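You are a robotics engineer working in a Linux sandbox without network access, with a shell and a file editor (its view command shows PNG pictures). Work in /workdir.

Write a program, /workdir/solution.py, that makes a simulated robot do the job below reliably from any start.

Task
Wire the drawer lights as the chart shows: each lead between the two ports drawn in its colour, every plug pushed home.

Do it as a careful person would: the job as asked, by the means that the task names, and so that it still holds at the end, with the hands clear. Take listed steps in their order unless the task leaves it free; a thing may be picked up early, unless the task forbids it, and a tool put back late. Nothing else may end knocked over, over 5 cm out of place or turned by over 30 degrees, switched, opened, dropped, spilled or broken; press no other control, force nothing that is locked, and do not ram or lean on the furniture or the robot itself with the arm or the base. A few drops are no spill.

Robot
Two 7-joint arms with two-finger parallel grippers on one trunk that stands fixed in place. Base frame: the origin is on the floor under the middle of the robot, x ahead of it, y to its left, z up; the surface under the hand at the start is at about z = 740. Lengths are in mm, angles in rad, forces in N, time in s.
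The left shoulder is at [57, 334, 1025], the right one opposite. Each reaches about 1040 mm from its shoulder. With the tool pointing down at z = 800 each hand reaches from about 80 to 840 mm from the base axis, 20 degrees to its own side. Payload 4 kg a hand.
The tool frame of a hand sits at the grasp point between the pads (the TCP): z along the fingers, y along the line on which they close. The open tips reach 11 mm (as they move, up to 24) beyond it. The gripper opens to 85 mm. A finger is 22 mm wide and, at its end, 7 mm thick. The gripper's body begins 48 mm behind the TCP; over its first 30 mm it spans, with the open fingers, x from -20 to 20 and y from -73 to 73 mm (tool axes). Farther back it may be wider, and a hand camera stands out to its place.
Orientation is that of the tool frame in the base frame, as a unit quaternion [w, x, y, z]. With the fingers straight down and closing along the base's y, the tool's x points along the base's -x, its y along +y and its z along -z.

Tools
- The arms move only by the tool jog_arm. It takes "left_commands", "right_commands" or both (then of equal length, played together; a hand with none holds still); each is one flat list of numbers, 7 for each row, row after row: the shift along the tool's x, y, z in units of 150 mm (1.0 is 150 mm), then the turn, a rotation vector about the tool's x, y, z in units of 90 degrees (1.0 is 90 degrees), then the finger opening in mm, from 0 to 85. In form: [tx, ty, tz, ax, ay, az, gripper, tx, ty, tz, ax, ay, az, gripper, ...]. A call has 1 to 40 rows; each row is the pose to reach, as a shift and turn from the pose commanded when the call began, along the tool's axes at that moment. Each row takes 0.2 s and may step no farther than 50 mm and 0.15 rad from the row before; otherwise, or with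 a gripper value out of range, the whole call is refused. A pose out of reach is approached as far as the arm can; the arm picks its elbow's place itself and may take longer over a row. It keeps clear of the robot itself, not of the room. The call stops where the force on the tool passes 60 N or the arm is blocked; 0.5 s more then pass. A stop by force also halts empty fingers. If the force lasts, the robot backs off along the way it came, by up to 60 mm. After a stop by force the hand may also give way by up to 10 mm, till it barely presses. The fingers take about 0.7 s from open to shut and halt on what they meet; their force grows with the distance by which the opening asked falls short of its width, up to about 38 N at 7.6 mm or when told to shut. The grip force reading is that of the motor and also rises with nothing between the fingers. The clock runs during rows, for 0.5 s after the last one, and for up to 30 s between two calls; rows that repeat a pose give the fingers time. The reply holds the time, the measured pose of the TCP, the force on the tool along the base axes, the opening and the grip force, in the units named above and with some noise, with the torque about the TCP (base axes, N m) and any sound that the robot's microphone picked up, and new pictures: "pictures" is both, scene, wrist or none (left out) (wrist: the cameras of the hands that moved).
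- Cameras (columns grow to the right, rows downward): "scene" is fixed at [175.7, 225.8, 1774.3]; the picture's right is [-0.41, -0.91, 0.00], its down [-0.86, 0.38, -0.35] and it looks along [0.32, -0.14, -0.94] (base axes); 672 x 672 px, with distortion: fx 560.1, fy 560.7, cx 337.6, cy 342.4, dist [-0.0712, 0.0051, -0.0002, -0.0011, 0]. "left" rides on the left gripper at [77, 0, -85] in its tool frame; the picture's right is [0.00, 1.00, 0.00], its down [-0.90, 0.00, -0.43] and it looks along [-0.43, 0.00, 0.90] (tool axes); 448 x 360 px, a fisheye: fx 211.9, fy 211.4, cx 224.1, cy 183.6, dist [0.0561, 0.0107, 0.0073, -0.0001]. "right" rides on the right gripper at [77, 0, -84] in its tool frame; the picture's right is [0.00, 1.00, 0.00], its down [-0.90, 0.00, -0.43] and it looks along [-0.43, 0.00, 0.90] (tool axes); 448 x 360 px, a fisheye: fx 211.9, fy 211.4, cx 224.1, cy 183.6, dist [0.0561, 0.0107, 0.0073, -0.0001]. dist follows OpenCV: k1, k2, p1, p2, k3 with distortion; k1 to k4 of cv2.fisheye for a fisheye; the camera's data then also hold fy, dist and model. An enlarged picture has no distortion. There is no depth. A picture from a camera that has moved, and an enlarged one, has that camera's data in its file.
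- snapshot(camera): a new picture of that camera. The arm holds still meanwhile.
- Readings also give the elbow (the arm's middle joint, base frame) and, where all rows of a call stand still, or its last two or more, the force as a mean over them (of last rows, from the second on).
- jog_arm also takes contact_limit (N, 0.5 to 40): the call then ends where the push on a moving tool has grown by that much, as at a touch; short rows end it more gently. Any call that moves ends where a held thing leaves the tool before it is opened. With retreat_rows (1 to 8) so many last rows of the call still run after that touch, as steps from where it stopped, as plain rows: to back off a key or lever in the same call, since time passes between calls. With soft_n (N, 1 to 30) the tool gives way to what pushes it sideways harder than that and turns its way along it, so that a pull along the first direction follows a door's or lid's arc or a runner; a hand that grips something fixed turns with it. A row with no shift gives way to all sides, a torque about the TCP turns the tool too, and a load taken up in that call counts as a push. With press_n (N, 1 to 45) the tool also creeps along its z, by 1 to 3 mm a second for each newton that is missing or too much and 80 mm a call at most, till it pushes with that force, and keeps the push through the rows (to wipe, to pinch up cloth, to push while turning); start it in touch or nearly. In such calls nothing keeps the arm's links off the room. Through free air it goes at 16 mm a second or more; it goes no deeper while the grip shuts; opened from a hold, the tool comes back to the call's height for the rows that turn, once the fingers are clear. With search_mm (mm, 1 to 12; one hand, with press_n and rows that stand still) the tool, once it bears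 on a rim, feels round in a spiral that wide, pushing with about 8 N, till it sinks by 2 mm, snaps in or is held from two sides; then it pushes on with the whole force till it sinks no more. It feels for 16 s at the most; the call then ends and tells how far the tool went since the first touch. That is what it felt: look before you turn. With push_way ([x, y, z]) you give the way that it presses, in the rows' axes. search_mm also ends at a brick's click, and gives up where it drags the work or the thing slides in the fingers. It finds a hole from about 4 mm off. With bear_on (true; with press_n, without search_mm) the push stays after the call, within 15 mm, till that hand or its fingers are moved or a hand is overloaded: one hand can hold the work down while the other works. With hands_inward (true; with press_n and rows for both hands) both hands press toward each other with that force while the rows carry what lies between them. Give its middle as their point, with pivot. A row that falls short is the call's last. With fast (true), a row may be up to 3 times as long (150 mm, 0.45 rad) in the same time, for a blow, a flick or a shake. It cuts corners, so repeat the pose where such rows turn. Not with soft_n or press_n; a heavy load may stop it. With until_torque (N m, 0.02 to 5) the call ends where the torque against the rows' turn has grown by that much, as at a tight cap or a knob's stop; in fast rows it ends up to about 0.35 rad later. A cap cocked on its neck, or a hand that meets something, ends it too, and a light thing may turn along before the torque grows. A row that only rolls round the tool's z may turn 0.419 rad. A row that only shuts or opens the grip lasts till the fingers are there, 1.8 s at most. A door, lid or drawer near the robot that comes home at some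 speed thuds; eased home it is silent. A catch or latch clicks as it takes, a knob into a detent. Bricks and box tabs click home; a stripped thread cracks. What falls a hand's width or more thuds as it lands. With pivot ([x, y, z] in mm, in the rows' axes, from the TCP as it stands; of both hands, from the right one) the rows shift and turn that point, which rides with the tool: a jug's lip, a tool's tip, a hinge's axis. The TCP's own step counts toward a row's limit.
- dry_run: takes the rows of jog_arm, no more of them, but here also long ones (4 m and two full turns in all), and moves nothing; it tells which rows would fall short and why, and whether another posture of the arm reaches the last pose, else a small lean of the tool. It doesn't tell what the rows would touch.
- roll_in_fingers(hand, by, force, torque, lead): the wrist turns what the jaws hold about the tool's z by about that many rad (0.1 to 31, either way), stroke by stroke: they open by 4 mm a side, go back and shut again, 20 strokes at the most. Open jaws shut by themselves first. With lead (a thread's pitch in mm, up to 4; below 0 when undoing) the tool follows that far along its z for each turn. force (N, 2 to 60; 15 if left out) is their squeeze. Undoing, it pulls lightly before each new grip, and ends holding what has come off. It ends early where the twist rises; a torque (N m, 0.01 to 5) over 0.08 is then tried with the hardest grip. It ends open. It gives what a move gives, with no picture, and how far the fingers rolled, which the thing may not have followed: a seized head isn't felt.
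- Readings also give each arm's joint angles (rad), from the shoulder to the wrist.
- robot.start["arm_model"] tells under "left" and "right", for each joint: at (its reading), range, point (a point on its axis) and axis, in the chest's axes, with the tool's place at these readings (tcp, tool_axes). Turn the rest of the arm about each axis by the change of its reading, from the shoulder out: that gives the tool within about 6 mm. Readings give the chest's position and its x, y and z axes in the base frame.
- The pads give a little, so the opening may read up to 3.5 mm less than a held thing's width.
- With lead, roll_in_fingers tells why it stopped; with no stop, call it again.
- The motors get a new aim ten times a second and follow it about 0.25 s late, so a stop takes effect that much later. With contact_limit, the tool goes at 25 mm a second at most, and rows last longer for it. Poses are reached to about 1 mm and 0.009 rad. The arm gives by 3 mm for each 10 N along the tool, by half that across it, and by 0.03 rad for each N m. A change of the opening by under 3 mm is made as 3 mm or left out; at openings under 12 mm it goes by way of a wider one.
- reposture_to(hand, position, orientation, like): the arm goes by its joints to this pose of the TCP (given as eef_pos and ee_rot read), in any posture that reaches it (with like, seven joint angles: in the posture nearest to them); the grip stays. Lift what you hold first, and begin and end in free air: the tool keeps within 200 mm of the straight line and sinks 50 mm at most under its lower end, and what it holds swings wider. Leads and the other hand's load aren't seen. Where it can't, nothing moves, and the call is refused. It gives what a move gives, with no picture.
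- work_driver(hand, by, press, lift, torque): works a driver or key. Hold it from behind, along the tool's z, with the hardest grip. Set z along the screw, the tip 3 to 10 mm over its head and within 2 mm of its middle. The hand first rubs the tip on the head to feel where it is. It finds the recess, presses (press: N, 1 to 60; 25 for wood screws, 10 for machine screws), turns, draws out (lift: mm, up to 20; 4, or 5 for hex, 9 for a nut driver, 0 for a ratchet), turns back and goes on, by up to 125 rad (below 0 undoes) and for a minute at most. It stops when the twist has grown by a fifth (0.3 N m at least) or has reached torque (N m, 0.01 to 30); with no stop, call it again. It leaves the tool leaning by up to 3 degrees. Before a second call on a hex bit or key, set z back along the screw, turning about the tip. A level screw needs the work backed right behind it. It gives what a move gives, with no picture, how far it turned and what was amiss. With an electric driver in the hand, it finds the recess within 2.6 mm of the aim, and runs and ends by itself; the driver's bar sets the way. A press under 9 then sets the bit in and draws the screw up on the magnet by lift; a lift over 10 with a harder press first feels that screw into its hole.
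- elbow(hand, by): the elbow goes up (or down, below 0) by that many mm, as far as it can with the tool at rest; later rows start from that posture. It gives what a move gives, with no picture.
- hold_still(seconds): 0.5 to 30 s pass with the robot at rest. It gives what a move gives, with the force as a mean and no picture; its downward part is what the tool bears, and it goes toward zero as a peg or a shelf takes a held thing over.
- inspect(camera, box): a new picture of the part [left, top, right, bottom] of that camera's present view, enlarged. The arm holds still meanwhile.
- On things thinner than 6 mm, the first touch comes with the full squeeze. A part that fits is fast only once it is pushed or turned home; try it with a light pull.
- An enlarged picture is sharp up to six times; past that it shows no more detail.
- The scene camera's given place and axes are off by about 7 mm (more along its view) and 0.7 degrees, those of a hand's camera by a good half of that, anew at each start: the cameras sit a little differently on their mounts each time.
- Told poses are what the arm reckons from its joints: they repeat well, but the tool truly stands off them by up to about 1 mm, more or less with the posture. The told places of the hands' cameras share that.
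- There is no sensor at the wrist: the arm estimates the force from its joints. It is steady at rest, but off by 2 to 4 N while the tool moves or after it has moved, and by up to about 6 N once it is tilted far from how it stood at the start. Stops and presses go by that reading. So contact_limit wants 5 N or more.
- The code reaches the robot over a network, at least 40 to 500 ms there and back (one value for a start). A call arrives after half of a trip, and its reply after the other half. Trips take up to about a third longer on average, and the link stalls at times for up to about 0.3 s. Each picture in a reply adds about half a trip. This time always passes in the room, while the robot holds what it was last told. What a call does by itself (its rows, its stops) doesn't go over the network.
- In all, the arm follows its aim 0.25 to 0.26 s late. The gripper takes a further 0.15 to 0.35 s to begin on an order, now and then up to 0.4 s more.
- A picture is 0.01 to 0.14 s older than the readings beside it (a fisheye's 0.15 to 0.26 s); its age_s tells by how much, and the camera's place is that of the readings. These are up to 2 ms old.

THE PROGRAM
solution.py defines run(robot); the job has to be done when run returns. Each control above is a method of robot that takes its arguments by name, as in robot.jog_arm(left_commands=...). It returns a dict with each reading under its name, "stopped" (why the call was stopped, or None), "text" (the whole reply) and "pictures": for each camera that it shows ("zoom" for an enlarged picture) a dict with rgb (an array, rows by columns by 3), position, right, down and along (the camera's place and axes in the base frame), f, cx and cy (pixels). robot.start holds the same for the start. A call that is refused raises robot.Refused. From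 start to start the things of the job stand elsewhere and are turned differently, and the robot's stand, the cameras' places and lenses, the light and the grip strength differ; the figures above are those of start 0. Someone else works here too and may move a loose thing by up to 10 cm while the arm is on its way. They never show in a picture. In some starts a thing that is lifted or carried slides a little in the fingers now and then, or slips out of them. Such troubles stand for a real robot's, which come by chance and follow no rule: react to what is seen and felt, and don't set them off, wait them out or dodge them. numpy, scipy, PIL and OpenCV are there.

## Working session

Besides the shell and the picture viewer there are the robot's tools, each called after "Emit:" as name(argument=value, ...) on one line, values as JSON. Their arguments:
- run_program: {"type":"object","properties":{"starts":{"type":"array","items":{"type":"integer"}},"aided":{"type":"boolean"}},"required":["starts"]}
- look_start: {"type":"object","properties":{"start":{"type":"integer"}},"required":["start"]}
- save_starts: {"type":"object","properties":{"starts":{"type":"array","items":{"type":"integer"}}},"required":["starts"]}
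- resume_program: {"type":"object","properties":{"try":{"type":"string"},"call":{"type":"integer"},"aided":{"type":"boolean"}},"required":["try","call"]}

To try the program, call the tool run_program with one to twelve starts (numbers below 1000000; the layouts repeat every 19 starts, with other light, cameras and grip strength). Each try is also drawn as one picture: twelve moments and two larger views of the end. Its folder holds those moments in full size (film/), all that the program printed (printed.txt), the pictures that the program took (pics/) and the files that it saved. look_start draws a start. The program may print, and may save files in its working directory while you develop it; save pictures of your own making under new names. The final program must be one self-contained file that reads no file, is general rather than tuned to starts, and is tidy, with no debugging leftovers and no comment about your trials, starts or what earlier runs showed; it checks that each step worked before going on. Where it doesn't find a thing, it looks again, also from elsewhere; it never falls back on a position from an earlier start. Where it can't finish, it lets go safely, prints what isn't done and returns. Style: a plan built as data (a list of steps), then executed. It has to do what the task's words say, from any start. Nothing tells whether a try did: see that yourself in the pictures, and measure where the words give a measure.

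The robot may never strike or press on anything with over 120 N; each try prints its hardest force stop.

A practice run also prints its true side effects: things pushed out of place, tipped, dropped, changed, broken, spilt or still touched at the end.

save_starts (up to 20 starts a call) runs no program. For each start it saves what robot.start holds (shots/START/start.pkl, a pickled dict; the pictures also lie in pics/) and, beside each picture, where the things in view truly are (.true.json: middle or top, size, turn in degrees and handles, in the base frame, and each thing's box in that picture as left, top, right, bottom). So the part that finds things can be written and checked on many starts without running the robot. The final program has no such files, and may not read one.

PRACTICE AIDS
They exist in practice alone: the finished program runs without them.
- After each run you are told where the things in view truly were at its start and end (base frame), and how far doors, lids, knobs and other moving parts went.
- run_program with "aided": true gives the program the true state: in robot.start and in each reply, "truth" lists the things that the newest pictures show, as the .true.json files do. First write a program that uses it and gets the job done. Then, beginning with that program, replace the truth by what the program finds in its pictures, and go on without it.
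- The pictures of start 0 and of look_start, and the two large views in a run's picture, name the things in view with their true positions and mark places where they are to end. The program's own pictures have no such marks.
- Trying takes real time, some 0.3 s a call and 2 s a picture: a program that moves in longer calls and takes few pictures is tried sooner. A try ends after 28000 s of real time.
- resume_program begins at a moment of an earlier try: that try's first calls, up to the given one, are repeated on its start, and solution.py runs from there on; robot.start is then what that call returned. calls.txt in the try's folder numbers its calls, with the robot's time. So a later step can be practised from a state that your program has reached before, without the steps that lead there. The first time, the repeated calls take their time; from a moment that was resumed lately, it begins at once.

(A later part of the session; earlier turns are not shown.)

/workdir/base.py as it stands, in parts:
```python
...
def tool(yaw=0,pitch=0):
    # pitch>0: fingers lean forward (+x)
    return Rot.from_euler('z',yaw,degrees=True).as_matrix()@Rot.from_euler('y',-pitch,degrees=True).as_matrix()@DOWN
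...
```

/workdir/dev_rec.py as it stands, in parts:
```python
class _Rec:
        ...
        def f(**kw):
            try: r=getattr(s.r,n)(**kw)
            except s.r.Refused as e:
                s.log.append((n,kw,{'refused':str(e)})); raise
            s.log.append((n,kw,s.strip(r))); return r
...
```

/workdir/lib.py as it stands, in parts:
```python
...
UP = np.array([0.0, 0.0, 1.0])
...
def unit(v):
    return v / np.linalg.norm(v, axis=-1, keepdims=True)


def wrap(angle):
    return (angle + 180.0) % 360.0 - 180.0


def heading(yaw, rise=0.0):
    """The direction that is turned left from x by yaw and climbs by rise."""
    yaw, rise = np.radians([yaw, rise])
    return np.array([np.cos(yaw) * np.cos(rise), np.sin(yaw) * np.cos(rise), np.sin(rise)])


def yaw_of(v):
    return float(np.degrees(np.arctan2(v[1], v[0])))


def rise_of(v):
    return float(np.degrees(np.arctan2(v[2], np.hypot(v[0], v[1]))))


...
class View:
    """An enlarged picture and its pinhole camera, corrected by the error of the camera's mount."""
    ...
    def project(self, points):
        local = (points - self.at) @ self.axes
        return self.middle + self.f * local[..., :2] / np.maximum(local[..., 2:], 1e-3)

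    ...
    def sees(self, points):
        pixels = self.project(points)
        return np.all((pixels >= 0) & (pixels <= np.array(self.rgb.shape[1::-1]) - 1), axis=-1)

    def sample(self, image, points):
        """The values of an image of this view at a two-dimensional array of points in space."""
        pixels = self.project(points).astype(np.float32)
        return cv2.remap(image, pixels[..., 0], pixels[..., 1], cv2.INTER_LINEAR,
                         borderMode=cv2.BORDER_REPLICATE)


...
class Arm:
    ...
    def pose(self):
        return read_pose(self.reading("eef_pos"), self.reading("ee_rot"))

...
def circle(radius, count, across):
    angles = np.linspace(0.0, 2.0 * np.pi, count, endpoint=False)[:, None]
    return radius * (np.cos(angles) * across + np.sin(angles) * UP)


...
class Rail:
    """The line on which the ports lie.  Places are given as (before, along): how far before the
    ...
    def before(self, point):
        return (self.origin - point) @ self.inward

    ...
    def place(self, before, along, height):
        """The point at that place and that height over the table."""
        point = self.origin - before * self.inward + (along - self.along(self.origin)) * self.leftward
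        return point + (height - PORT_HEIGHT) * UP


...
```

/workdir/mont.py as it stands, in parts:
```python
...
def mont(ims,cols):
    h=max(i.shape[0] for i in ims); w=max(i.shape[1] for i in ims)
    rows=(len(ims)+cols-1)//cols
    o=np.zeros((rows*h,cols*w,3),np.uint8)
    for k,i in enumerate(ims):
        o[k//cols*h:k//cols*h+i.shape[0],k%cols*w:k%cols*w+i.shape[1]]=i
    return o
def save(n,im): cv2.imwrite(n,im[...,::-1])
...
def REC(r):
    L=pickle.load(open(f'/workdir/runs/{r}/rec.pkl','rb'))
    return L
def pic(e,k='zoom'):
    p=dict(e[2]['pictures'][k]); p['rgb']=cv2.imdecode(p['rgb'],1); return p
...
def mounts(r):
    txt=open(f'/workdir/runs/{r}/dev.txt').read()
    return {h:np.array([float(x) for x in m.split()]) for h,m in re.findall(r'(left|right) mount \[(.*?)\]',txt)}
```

```bash
cd /workdir; cat > src/d_colour.py <<'E'

# ---------------------------------------------------------------- colours and the chart

HUES = {"red": 2.0, "orange": 22.0, "yellow": 46.0, "green": 134.0, "blue": 221.0, "purple": 276.0}
COLOURS = [*HUES, "black"]


def balanced(rgb):
    """The picture scaled so that its grey background is (1, 1, 1)."""
    image = rgb.astype(np.float32) + 1.0
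    pixels = image[::4, ::4].reshape(-1, 3)
    level = pixels.max(axis=1)
    grey = pixels.min(axis=1) > 0.62 * level
    grey &= level >= np.percentile(level[grey], 45) if grey.any() else True
    return image / (np.median(pixels[grey], axis=0) if grey.any() else np.float32(128.0))


def colour_strengths(image):
    """For each colour, how strongly each pixel of a balanced picture shows it (about 0.5 in full)."""
    hue = cv2.cvtColor(image, cv2.COLOR_RGB2HSV)[..., 0]
    chroma = image.max(axis=2) - image.min(axis=2)
    vivid = chroma / (image.max(axis=2) + 0.12)
    gaps = np.array([np.abs(wrap(hue - value)) for value in HUES.values()])
    nearest = gaps.argmin(axis=0)
    strengths = {colour: vivid * (nearest == n) * (gaps[n] < 30.0) for n, colour in enumerate(HUES)}
    strengths["black"] = -0.5 * np.log(image.max(axis=2) + 2.0 * np.maximum(chroma - 0.1, 0.0) + 0.05)
    return strengths


def colour_shares(image, width):
    """For each colour, the share (0 to 1) of each pixel that it covers.  Black counts only where
    it is darker than its surroundings and at most width pixels across."""
    strengths = colour_strengths(image)
    shares = {colour: np.clip((strengths[colour] - 0.16) / 0.18, 0.0, 1.0) for colour in HUES}
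    dark = strengths["black"]
    around = cv2.morphologyEx(np.maximum(dark, -0.03), cv2.MORPH_OPEN,
                              cv2.getStructuringElement(cv2.MORPH_ELLIPSE, (width, width)))
    shares["black"] = np.clip((dark - around - 0.15) / 0.12, 0.0, 1.0)
    return shares


def chart_order(view):
    """The colours of the chart's ports from left to right, or None.  Below the drawn devices a
    line across the sheet meets every lead twice; such lines are tried and the most common order wins."""
    smooth = cv2.GaussianBlur(view.rgb, (0, 0), 0.6)
    image = balanced(smooth)
    level = image.min(axis=2) * (image.min(axis=2) > 0.7 * image.max(axis=2))
    white = np.percentile(level, 92)
    parts, count = ndimage.label(ndimage.binary_opening(level > 0.8 * white, iterations=2))
    if not count:
        return None
    paper = parts == 1 + np.argmax(np.bincount(parts.ravel())[1:])
    sheet = np.zeros(paper.shape, np.uint8)
    cv2.fillConvexPoly(sheet, cv2.convexHull(np.argwhere(paper)[:, ::-1].astype(np.int32)), 1)
    image = image / np.median(image[paper], axis=0)
    strengths = colour_strengths(image)
    ink = np.zeros(paper.shape, np.uint8)
    ink[image.max(axis=2) < 0.62] = len(COLOURS)
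    for number, colour in enumerate(HUES):
        ink[strengths[colour] > 0.17] = number + 1
    ink *= cv2.erode(sheet, np.ones((5, 5), np.uint8))
    votes = Counter()
    for angle in range(-24, 25, 2):
        turn = cv2.getRotationMatrix2D((ink.shape[1] / 2, ink.shape[0] / 2), angle, 1.0)
        for row in cv2.warpAffine(ink, turn, ink.shape[::-1], flags=cv2.INTER_NEAREST):
            strokes = [Counter(run).most_common(1)[0][0] for inked, run in itertools.groupby(row.tolist(), bool) if inked]
            if len(strokes) >= 8 and set(Counter(strokes).values()) == {2}:
                votes[tuple(COLOURS[number - 1] for number in strokes)] += 1
    return votes

E
cat > src/e_plugs.py <<'E'

# ---------------------------------------------------------------- plugs in pictures

# A plug, along its axis from the middle of its barrel.
BARREL, BARREL_RADIUS, PIN_TIP, TAIL_END = 13.1, 6.35, 21.6, -23.6
CABLE_RADIUS = 2.0


class Plug(namedtuple("Plug", "colour at axis")):
    """The middle of a plug's barrel and the way its pin points."""

    @property
    def tip(self):
        return self.at + PIN_TIP * self.axis

    @property
    def yaw(self):
        return yaw_of(self.axis)

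    def into(self, pose):
        """The plug in the frame of the tool."""
        return self._replace(at=(self.at - pose.at) @ pose.axes, axis=self.axis @ pose.axes)

    def out_of(self, pose):
        """A plug given in the frame of the tool, in the base frame."""
        return self._replace(at=pose.at + pose.axes @ self.at, axis=pose.axes @ self.axis)


class TableMap:
    """A picture laid flat on the table at 1 mm a pixel: rows run along yaw, columns to its left."""

    def __init__(self, view, rail, middle, yaw, length, width):
        self.view, self.yaw = view, yaw
        self.ahead, self.aside = np.mgrid[-length:length + 1, -width:width + 1].astype(float)
        self.points = middle + self.ahead[..., None] * heading(yaw) + self.aside[..., None] * heading(yaw + 90.0)
        shrink = view.f / np.linalg.norm(middle - view.at)
        image = cv2.GaussianBlur(balanced(view.rgb), (0, 0), max(0.3, 0.4 * shrink))
        self.seen = view.sees(self.points)
        shares = colour_shares(view.sample(image, self.points), 31)
        bare = self.seen & (rail.before(self.points) > BOARD_EDGE)
        self.shares = {colour: (share * bare).astype(np.float32) for colour, share in shares.items()}


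BOARD_EDGE = 9.0     # how far the rail's board stands out before the ports


def plug_pattern(angle):
    """Weights that answer to a plug on the map which points angle degrees left of the rows' way."""
    rows, columns = np.mgrid[-26:27, -26:27]
    c, s = np.cos(np.radians(angle)), np.sin(np.radians(angle))
    ahead, aside = rows * c + columns * s, np.abs(columns * c - rows * s)
    zones = ((1.0, (np.abs(ahead) < 12.5) & (aside < 5.5)),
             (-0.3, (np.abs(ahead) < 13.0) & (aside > 8.0) & (aside < 11.0)),
             (0.35, (ahead < -14.0) & (ahead > -24.0) & (aside < 2.6)),
             (-0.15, (ahead < -17.0) & (ahead > -24.0) & (aside > 5.5) & (aside < 8.0)),
             (-0.4, (ahead > 15.5) & (ahead < 22.0) & (aside < 5.5)))
    return sum(weight * zone / zone.sum() for weight, zone in zones).astype(np.float32)


PATTERNS = {angle: plug_pattern(angle) for angle in range(0, 360, 10)}


def find_plugs(flat, colour, least=0.9):
    """The plugs of one colour on a map, the clearest first, each with its score."""
    share = flat.shares[colour]
    thick = cv2.blur(share, (9, 9)) > 0.72
    if not thick.any():
        return []
    rows, columns = np.nonzero(thick)
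    window = np.s_[max(rows.min() - 35, 0):rows.max() + 36, max(columns.min() - 35, 0):columns.max() + 36]
    scores = np.array([cv2.filter2D(share[window], -1, pattern, borderType=cv2.BORDER_CONSTANT)
                       for pattern in PATTERNS.values()])
    best = scores.max(axis=0) * ndimage.binary_erosion(flat.seen[window], iterations=16, border_value=1)
    found = []
    while best.max() > least:
        spot = np.unravel_index(best.argmax(), best.shape)
        axis = heading(flat.yaw + list(PATTERNS)[scores[:, spot[0], spot[1]].argmax()])
        plug = Plug(colour, flat.points[window][spot], axis)
        found.append((plug, float(best.max())))
        offset = flat.points[window] - plug.at
        best[(np.abs(offset @ axis) < 24.0) & (np.abs(offset @ np.cross(UP, axis)) < 10.0)] = 0.0
    return found


def plug_profile():
    """Rows (along, radius, normal along, normal outward) on the surface of barrel and tail."""
    rows = [(s, BARREL_RADIUS, 0.0, 1.0) for s in np.arange(-11.0, 11.1, 2.0)]
    rows += [(s, 2.75 + 0.136 * (s - TAIL_END), -0.135, 0.99) for s in np.arange(-22.5, -15.9, 0.8)]
    return np.array(rows)


def plug_outline(plug, eye):
    """Points on a plug's outline as seen from the eye, and the outward normal at each."""
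    sight = unit(plug.at - eye)
    aside = unit(np.cross(plug.axis, sight))
    away = np.cross(aside, plug.axis)
    slant = (plug.axis @ sight) / (away @ sight)
    points, normals = [], []
    for along, radius, lean, out in plug_profile():
        ray = plug.at + along * plug.axis - eye
        cosine = np.clip((-lean * (plug.axis @ ray) - out * radius) / (out * (away @ ray)), -1.0, 1.0)
        for side in (-1.0, 1.0):
            radial = cosine * away + side * np.sqrt(1.0 - cosine ** 2) * aside
            points.append(plug.at + along * plug.axis + radius * radial)
            normals.append(lean * plug.axis + out * radial)
    for end, fillet in ((1.0, 1.2), (-1.0, 1.2)):
        half = -np.sign(end * slant)
        for angle in np.radians(np.arange(-66.0, 67.0, 6.0)):
            radial = half * np.cos(angle) * away + np.sin(angle) * aside
            if end < 0.0 and abs(np.sin(angle)) * BARREL_RADIUS < 4.6:
                continue
            rim = plug.at + end * (BARREL - fillet) * plug.axis + (BARREL_RADIUS - fillet) * radial
            ray = unit(rim - eye)
            normal = unit(abs(radial @ ray) * end * plug.axis + abs(plug.axis @ ray) * radial)
            points.append(rim + fillet * normal)
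            normals.append(normal)
    return np.array(points), np.array(normals)


def edge_offsets(view, strength, points, normals, reach):
    """How far out along each normal the colour ends, and how sure (0 to 1) that edge is."""
    steps = np.arange(-reach - 0.6, reach + 0.65, 0.1)
    lines = points[:, None] + steps[:, None] * normals[:, None]
    fall = -10.0 * ndimage.gaussian_filter1d(view.sample(strength, lines), 2.0, axis=1, order=1)[:, 6:-6]
    where = (fall * np.exp(-0.7 * (steps[6:-6] / reach) ** 2)).argmax(axis=1)
    steepness = fall[np.arange(len(points)), where]
    return steps[6:-6][where], np.clip((steepness - 0.05) / 0.12, 0.0, 1.0) * view.sees(points)


def fit_plug(guess, views, stiffness=np.diag([0.02] * 5)):
    """Fit the plug's outline to its edges in the views.  Stiffness weighs leaving the guess: shifts
    ahead, aside and up, then swings of the pin aside and up (mm at the tip).  Returns the plug and
    the share of its outline that was found."""
    aside = unit(np.cross(UP, guess.axis))
    frame = np.array([guess.axis, aside, np.cross(guess.axis, aside)])
    strengths = [cv2.GaussianBlur(colour_strengths(balanced(v.rgb))[guess.colour], (0, 0), 1.0) for v in views]
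    state, plug = np.zeros(5), guess
    for reach in (5.0, 4.0, 3.0, 2.0, 1.5, 1.0, 0.7, 0.7):
        slopes, offsets, weights = [], [], []
        for view, strength in zip(views, strengths):
            points, normals = plug_outline(plug, view.at)
            offset, sure = edge_offsets(view, strength, points, normals, reach)
            lever = ((points - plug.at) @ plug.axis / PIN_TIP)[:, None]
            slopes.append(np.hstack([normals @ frame.T, lever * (normals @ frame[1:].T)]))
            offsets.append(offset)
            weights.append(sure)
        slopes, offsets, weights = np.vstack(slopes), np.concatenate(offsets), np.concatenate(weights)
        change = np.zeros(5)
        for round_ in range(5):
            left = (offsets - slopes @ change) / (reach * (0.6 if round_ == 0 else 0.25))
            weighted = slopes.T * weights / (1.0 + left ** 2)
            change = np.linalg.solve(weighted @ slopes + stiffness, weighted @ offsets - stiffness @ state)
        state = state + change
        plug = guess._replace(at=guess.at + state[:3] @ frame, axis=unit(guess.axis + state[3:] @ frame[1:] / PIN_TIP))
    return plug, float(np.mean((weights > 0.3) & (np.abs(offsets - slopes @ change) < 0.4)))

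E
cat src/[a-e]_*.py > lib.py; cat > t4.py <<'E'
from mont import *
from lib import *
import time
for r,i in(('008_start2',36),('009_start18',40),('007_start6',39),('007_start10',43),('007_start7',43)):
    L=REC(r); t=time.time(); v=chart_order(View(pic(L[i]),np.zeros(6))); print(round(time.time()-t,2),[(''.join(c[0] if c!='black' else 'K' for c in k),n) for k,n in v.most_common(3)])
def draw(v,p,col=(255,255,255)):
    im=v.rgb.copy(); pts,n=plug_outline(p,v.at)
    for q in v.project(np.vstack([pts,[p.tip]])): cv2.circle(im,(int(q[0]*16),int(q[1]*16)),20,col,-1,cv2.LINE_AA,4)
    return im
ims=[]
for r in('008_start2','009_start18'):
    L=REC(r); M=mounts(r); txt=open(f'runs/{r}/dev.txt').read()
    for i,h,t in re.findall(r'\[(\d+)\] plug (\w+) (.*)',txt):
        t=eval(t); vs=[View(pic(e),M[h]) for e in L[int(i):int(i)+7] if e[0]=='inspect'][-3:]
        g=Plug(t['name'].split()[0],np.array(t['centre'])+[2,-2,0],heading(t['yaw']+95))
        for vv in(vs[:2],vs[::2],vs):
            t0=time.time(); p,q=fit_plug(g,vv); print(t['centre'],t['yaw']+90,p.at.round(2),round(p.yaw,1),round(rise_of(p.axis),1),round(q,2),round(time.time()-t0,2))
    ims+=[draw(v,p) for v in vs[:2]]
for r in('007_start6','007_start10','007_start7'):
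    L=REC(r); M=mounts(r); x={'007_start10':705}.get(r,555); rail=Rail([[x,0,774],[x,100,774]])
    for e in L:
        if e[0]=='inspect' and e[1]['box'][:2]==[94,0]:
            t0=time.time(); v=View(pic(e),M[e[1]['camera']]); f=TableMap(v,rail,rail.place(185,v.at[1],6),0,185,220)
            im=v.sample(v.rgb,f.points); s=''
            for c in COLOURS:
                for p,sc in find_plugs(f,c,.7):
                    a=p.at-f.points[0,0]; cv2.arrowedLine(im,(int(a[1]),int(a[0])),(int(a[1]+25*p.axis[1]),int(a[0]+25*p.axis[0])),(255,255,255),1); s+=f' {c} {sc:.2f}'
            print(r,s,round(time.time()-t0,2))
            if e[1]['camera']=='right' and len(ims)<12: ims.append(im); ims.append(np.dstack([(f.shares['black']*255).astype(np.uint8)]*3))
save('v/a.png',mont(ims,4))
E
python3 t4.py
```

```text
0.34 [('KpKpgbygbyrroo', 62), ('KpKpgbygby', 31), ('KKbybyrroo', 15)]
0.27 [('KpKpbyby', 14), ('bbyrrooy', 11), ('ybbyrrKoKo', 10)]
0.24 [('KpKpbyby', 21), ('KKbybyrroo', 9), ('bbyrrooy', 9)]
0.28 [('pKKpgbygby', 15), ('pKKpgbygbyrr', 3), ('pKpgbygbyK', 3)]
0.4 [('KKbybyrroo', 14), ('bybyrroo', 10), ('ybbyrroo', 9)]
[444.0, 199.0, 746.0] -5.0 [446.08 197.85 746.49] -5.0 3.7 0.99 0.19
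[444.0, 199.0, 746.0] -5.0 [445.3  198.22 748.17] -4.8 -0.3 1.0 0.15
[444.0, 199.0, 746.0] -5.0 [445.1  197.97 748.51] -5.0 -0.6 1.0 0.26
[440.0, 153.0, 746.0] -5.0 [441.81 151.75 746.49] -4.8 4.2 1.0 0.15
[440.0, 153.0, 746.0] -5.0 [441.03 152.19 748.86] -4.3 -1.5 0.99 0.14
[440.0, 153.0, 746.0] -5.0 [440.9  152.01 748.83] -4.6 -2.1 1.0 0.22
[472.0, -208.0, 746.0] -2.0 [ 473.01 -208.8   744.59] -1.9 -1.7 0.99 0.15
[472.0, -208.0, 746.0] -2.0 [ 473.27 -208.69  743.86] -1.8 0.9 1.0 0.15
[472.0, -208.0, 746.0] -2.0 [ 473.31 -208.77  743.84] -1.9 1.1 1.0 0.23
[470.0, -256.0, 746.0] 3.0 [ 471.45 -256.89  742.25] 2.8 2.6 0.96 0.15
[470.0, -256.0, 746.0] 3.0 [ 470.91 -257.    743.97] 2.8 0.8 1.0 0.15
[470.0, -256.0, 746.0] 3.0 [ 470.83 -256.95  743.83] 2.7 -0.2 1.0 0.21
[460.0, 298.0, 746.0] 8.0 [460.19 298.09 746.97] 8.4 1.0 0.99 0.15
[460.0, 298.0, 746.0] 8.0 [460.38 297.85 746.98] 8.0 0.9 0.99 0.16
[460.0, 298.0, 746.0] 8.0 [460.43 298.07 746.67] 8.1 1.6 0.97 0.23
[467.0, 253.0, 746.0] 8.0 [467.2  252.65 745.89] 8.2 3.1 1.0 0.14
[467.0, 253.0, 746.0] 8.0 [467.11 252.47 746.42] 8.0 0.9 0.97 0.15
[467.0, 253.0, 746.0] 8.0 [467.13 252.59 746.19] 7.9 1.9 0.99 0.25
[506.0, -235.0, 746.0] 36.0 [ 505.92 -234.94  746.94] 36.3 -0.8 1.0 0.15
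[506.0, -235.0, 746.0] 36.0 [ 506.29 -234.72  746.17] 36.3 0.1 1.0 0.15
[506.0, -235.0, 746.0] 36.0 [ 506.25 -234.71  746.26] 36.3 0.2 1.0 0.23
[533.0, -272.0, 746.0] 36.0 [ 532.91 -271.92  747.63] 36.3 -2.0 1.0 0.14
[533.0, -272.0, 746.0] 36.0 [ 533.07 -271.78  747.04] 36.4 0.6 1.0 0.16
[533.0, -272.0, 746.0] 36.0 [ 533.07 -271.76  747.08] 36.3 0.3 1.0 0.23
007_start6  red 1.33 red 1.32 red 0.92 red 0.91 red 0.90 red 0.88 red 0.78 red 0.74 orange 1.25 orange 1.18 orange 0.96 orange 0.95 orange 0.95 orange 0.93 orange 0.87 orange 0.86 orange 0.85 orange 0.84 orange 0.84 orange 0.83 orange 0.82 orange 0.82 orange 0.80 blue 1.33 blue 1.32 blue 0.92 blue 0.91 blue 0.89 blue 0.86 blue 0.81 blue 0.78 blue 0.76 blue 0.76 purple 1.34 purple 0.79 black 1.12 black 1.02 black 0.99 black 0.97 black 0.96 black 0.96 black 0.93 black 0.85 black 0.78 black 0.78 black 0.78 black 0.77 black 0.71 0.39
007_start6  red 1.35 red 1.34 red 0.90 red 0.89 red 0.88 red 0.88 orange 1.17 orange 0.94 orange 0.90 orange 0.88 orange 0.86 orange 0.83 orange 0.76 blue 1.33 blue 1.33 blue 0.91 blue 0.90 blue 0.89 blue 0.85 blue 0.77 blue 0.77 blue 0.74 black 1.15 black 1.02 black 1.01 black 1.00 black 0.92 black 0.88 black 0.80 black 0.79 black 0.78 black 0.78 black 0.74 black 0.73 black 0.72 0.52
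007_start6  orange 1.24 orange 1.23 orange 0.95 orange 0.95 orange 0.94 orange 0.94 orange 0.89 orange 0.87 orange 0.87 orange 0.85 orange 0.84 orange 0.83 orange 0.83 orange 0.81 orange 0.80 orange 0.79 yellow 1.31 yellow 1.26 yellow 1.04 yellow 1.00 yellow 0.99 yellow 0.97 yellow 0.96 yellow 0.94 yellow 0.93 yellow 0.86 yellow 0.84 yellow 0.82 yellow 0.79 yellow 0.77 purple 1.34 purple 1.33 purple 0.80 purple 0.78 purple 0.76 purple 0.75 purple 0.71 black 1.22 black 1.19 black 1.15 black 1.11 black 0.99 black 0.98 black 0.98 black 0.93 black 0.92 black 0.90 black 0.89 black 0.87 black 0.84 black 0.81 black 0.80 black 0.80 black 0.79 black 0.78 black 0.78 black 0.78 black 0.78 black 0.77 black 0.77 black 0.76 black 0.72 0.81
007_start6  yellow 1.26 yellow 1.22 yellow 1.06 yellow 1.04 yellow 1.03 yellow 1.01 yellow 0.95 yellow 0.93 yellow 0.93 yellow 0.87 yellow 0.84 yellow 0.82 yellow 0.82 yellow 0.81 yellow 0.71 green 1.35 green 1.35 green 0.84 green 0.80 green 0.74 green 0.72 purple 1.31 purple 0.87 purple 0.83 purple 0.83 purple 0.81 purple 0.80 purple 0.77 purple 0.76 purple 0.74 purple 0.71 black 1.12 black 1.06 black 0.99 black 0.88 black 0.86 black 0.85 black 0.81 black 0.80 black 0.79 black 0.77 black 0.76 black 0.74 black 0.73 black 0.73 black 0.73 black 0.73 black 0.73 black 0.72 black 0.71 black 0.71 black 0.71 0.55
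007_start10  orange 1.28 orange 1.23 orange 0.95 orange 0.94 orange 0.94 orange 0.92 orange 0.87 orange 0.87 orange 0.85 orange 0.84 orange 0.83 orange 0.82 orange 0.80 orange 0.78 orange 0.78 yellow 1.28 yellow 1.18 yellow 0.96 yellow 0.94 yellow 0.92 yellow 0.92 yellow 0.86 yellow 0.86 yellow 0.86 yellow 0.84 yellow 0.84 yellow 0.81 yellow 0.80 yellow 0.78 yellow 0.78 blue 1.31 blue 1.28 blue 0.92 blue 0.91 blue 0.90 blue 0.87 blue 0.78 blue 0.75 blue 0.71 purple 1.33 purple 1.33 purple 0.82 purple 0.80 black 1.26 black 1.20 black 1.20 black 1.12 black 1.04 black 0.96 black 0.93 black 0.81 black 0.80 black 0.79 black 0.79 black 0.78 black 0.75 black 0.72 black 0.71 0.65
007_start10  red 1.35 red 1.34 red 0.92 red 0.90 red 0.88 orange 1.28 orange 1.22 orange 0.97 orange 0.97 orange 0.94 orange 0.91 orange 0.86 orange 0.85 orange 0.85 orange 0.84 orange 0.84 orange 0.81 orange 0.81 orange 0.81 orange 0.80 orange 0.74 blue 1.34 blue 1.31 blue 0.90 blue 0.90 blue 0.89 blue 0.87 black 1.20 black 1.15 black 1.07 black 0.94 black 0.83 black 0.81 black 0.73 black 0.70 0.4
007_start10  yellow 1.34 yellow 1.34 yellow 0.91 yellow 0.91 yellow 0.91 yellow 0.90 yellow 0.85 yellow 0.85 yellow 0.84 yellow 0.83 yellow 0.82 yellow 0.81 yellow 0.80 yellow 0.79 yellow 0.78 yellow 0.75 green 1.33 green 0.86 green 0.73 purple 1.33 purple 1.32 purple 0.84 purple 0.81 purple 0.78 purple 0.75 black 1.29 black 1.26 black 0.97 black 0.90 black 0.88 black 0.84 black 0.83 black 0.82 black 0.77 black 0.74 black 0.73 black 0.72 black 0.71 0.54
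007_start10  green 1.33 green 1.33 green 0.84 green 0.84 green 0.74 black 1.11 black 0.80 black 0.78 black 0.76 black 0.74 black 0.72 0.25
007_start7  red 0.90 red 0.80 red 0.79 red 0.73 orange 1.29 orange 1.29 orange 0.96 orange 0.94 orange 0.91 orange 0.90 orange 0.86 orange 0.86 orange 0.85 orange 0.83 orange 0.82 orange 0.82 orange 0.81 orange 0.80 orange 0.80 orange 0.80 yellow 1.26 yellow 0.95 yellow 0.92 yellow 0.87 yellow 0.86 yellow 0.86 yellow 0.80 yellow 0.79 blue 1.33 blue 1.31 blue 0.88 blue 0.86 blue 0.86 blue 0.84 blue 0.80 blue 0.76 blue 0.76 blue 0.76 blue 0.74 blue 0.71 purple 1.35 purple 1.34 purple 0.77 purple 0.77 black 1.14 black 1.12 black 1.08 black 1.07 black 1.03 black 0.98 black 0.95 black 0.80 black 0.78 black 0.75 black 0.75 black 0.75 black 0.74 black 0.73 black 0.71 0.64
007_start7  red 1.35 red 1.35 red 0.89 red 0.86 red 0.85 red 0.81 red 0.80 red 0.78 red 0.77 red 0.74 red 0.73 red 0.72 red 0.71 orange 1.19 orange 0.99 orange 0.95 orange 0.88 orange 0.85 orange 0.83 orange 0.81 orange 0.80 blue 1.33 blue 1.33 blue 0.88 blue 0.87 blue 0.84 blue 0.81 black 1.18 black 1.16 black 1.08 black 1.01 black 1.00 black 0.99 black 0.98 black 0.84 black 0.81 black 0.78 black 0.75 0.42
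007_start7  orange 1.32 orange 1.03 orange 0.88 orange 0.85 orange 0.78 yellow 1.35 yellow 1.35 yellow 0.92 yellow 0.91 yellow 0.90 yellow 0.90 yellow 0.85 yellow 0.85 yellow 0.84 yellow 0.83 yellow 0.81 yellow 0.81 yellow 0.81 yellow 0.78 yellow 0.77 yellow 0.74 green 1.31 green 0.82 green 0.72 purple 1.34 purple 1.34 purple 0.88 purple 0.87 purple 0.83 purple 0.77 black 1.16 black 1.12 black 1.08 black 1.05 black 0.99 black 0.95 black 0.93 black 0.93 black 0.91 black 0.84 black 0.83 black 0.83 black 0.83 black 0.83 black 0.78 black 0.78 black 0.78 black 0.78 black 0.78 black 0.77 black 0.76 black 0.76 black 0.74 black 0.74 black 0.73 black 0.73 black 0.73 black 0.71 black 0.71 0.6
007_start7  green 1.34 green 1.34 green 0.82 green 0.81 green 0.73 green 0.70 black 1.31 black 1.30 black 1.08 black 1.01 black 0.96 black 0.87 black 0.85 black 0.84 black 0.84 black 0.83 black 0.81 black 0.80 black 0.78 black 0.78 black 0.78 black 0.75 black 0.72 0.49
```

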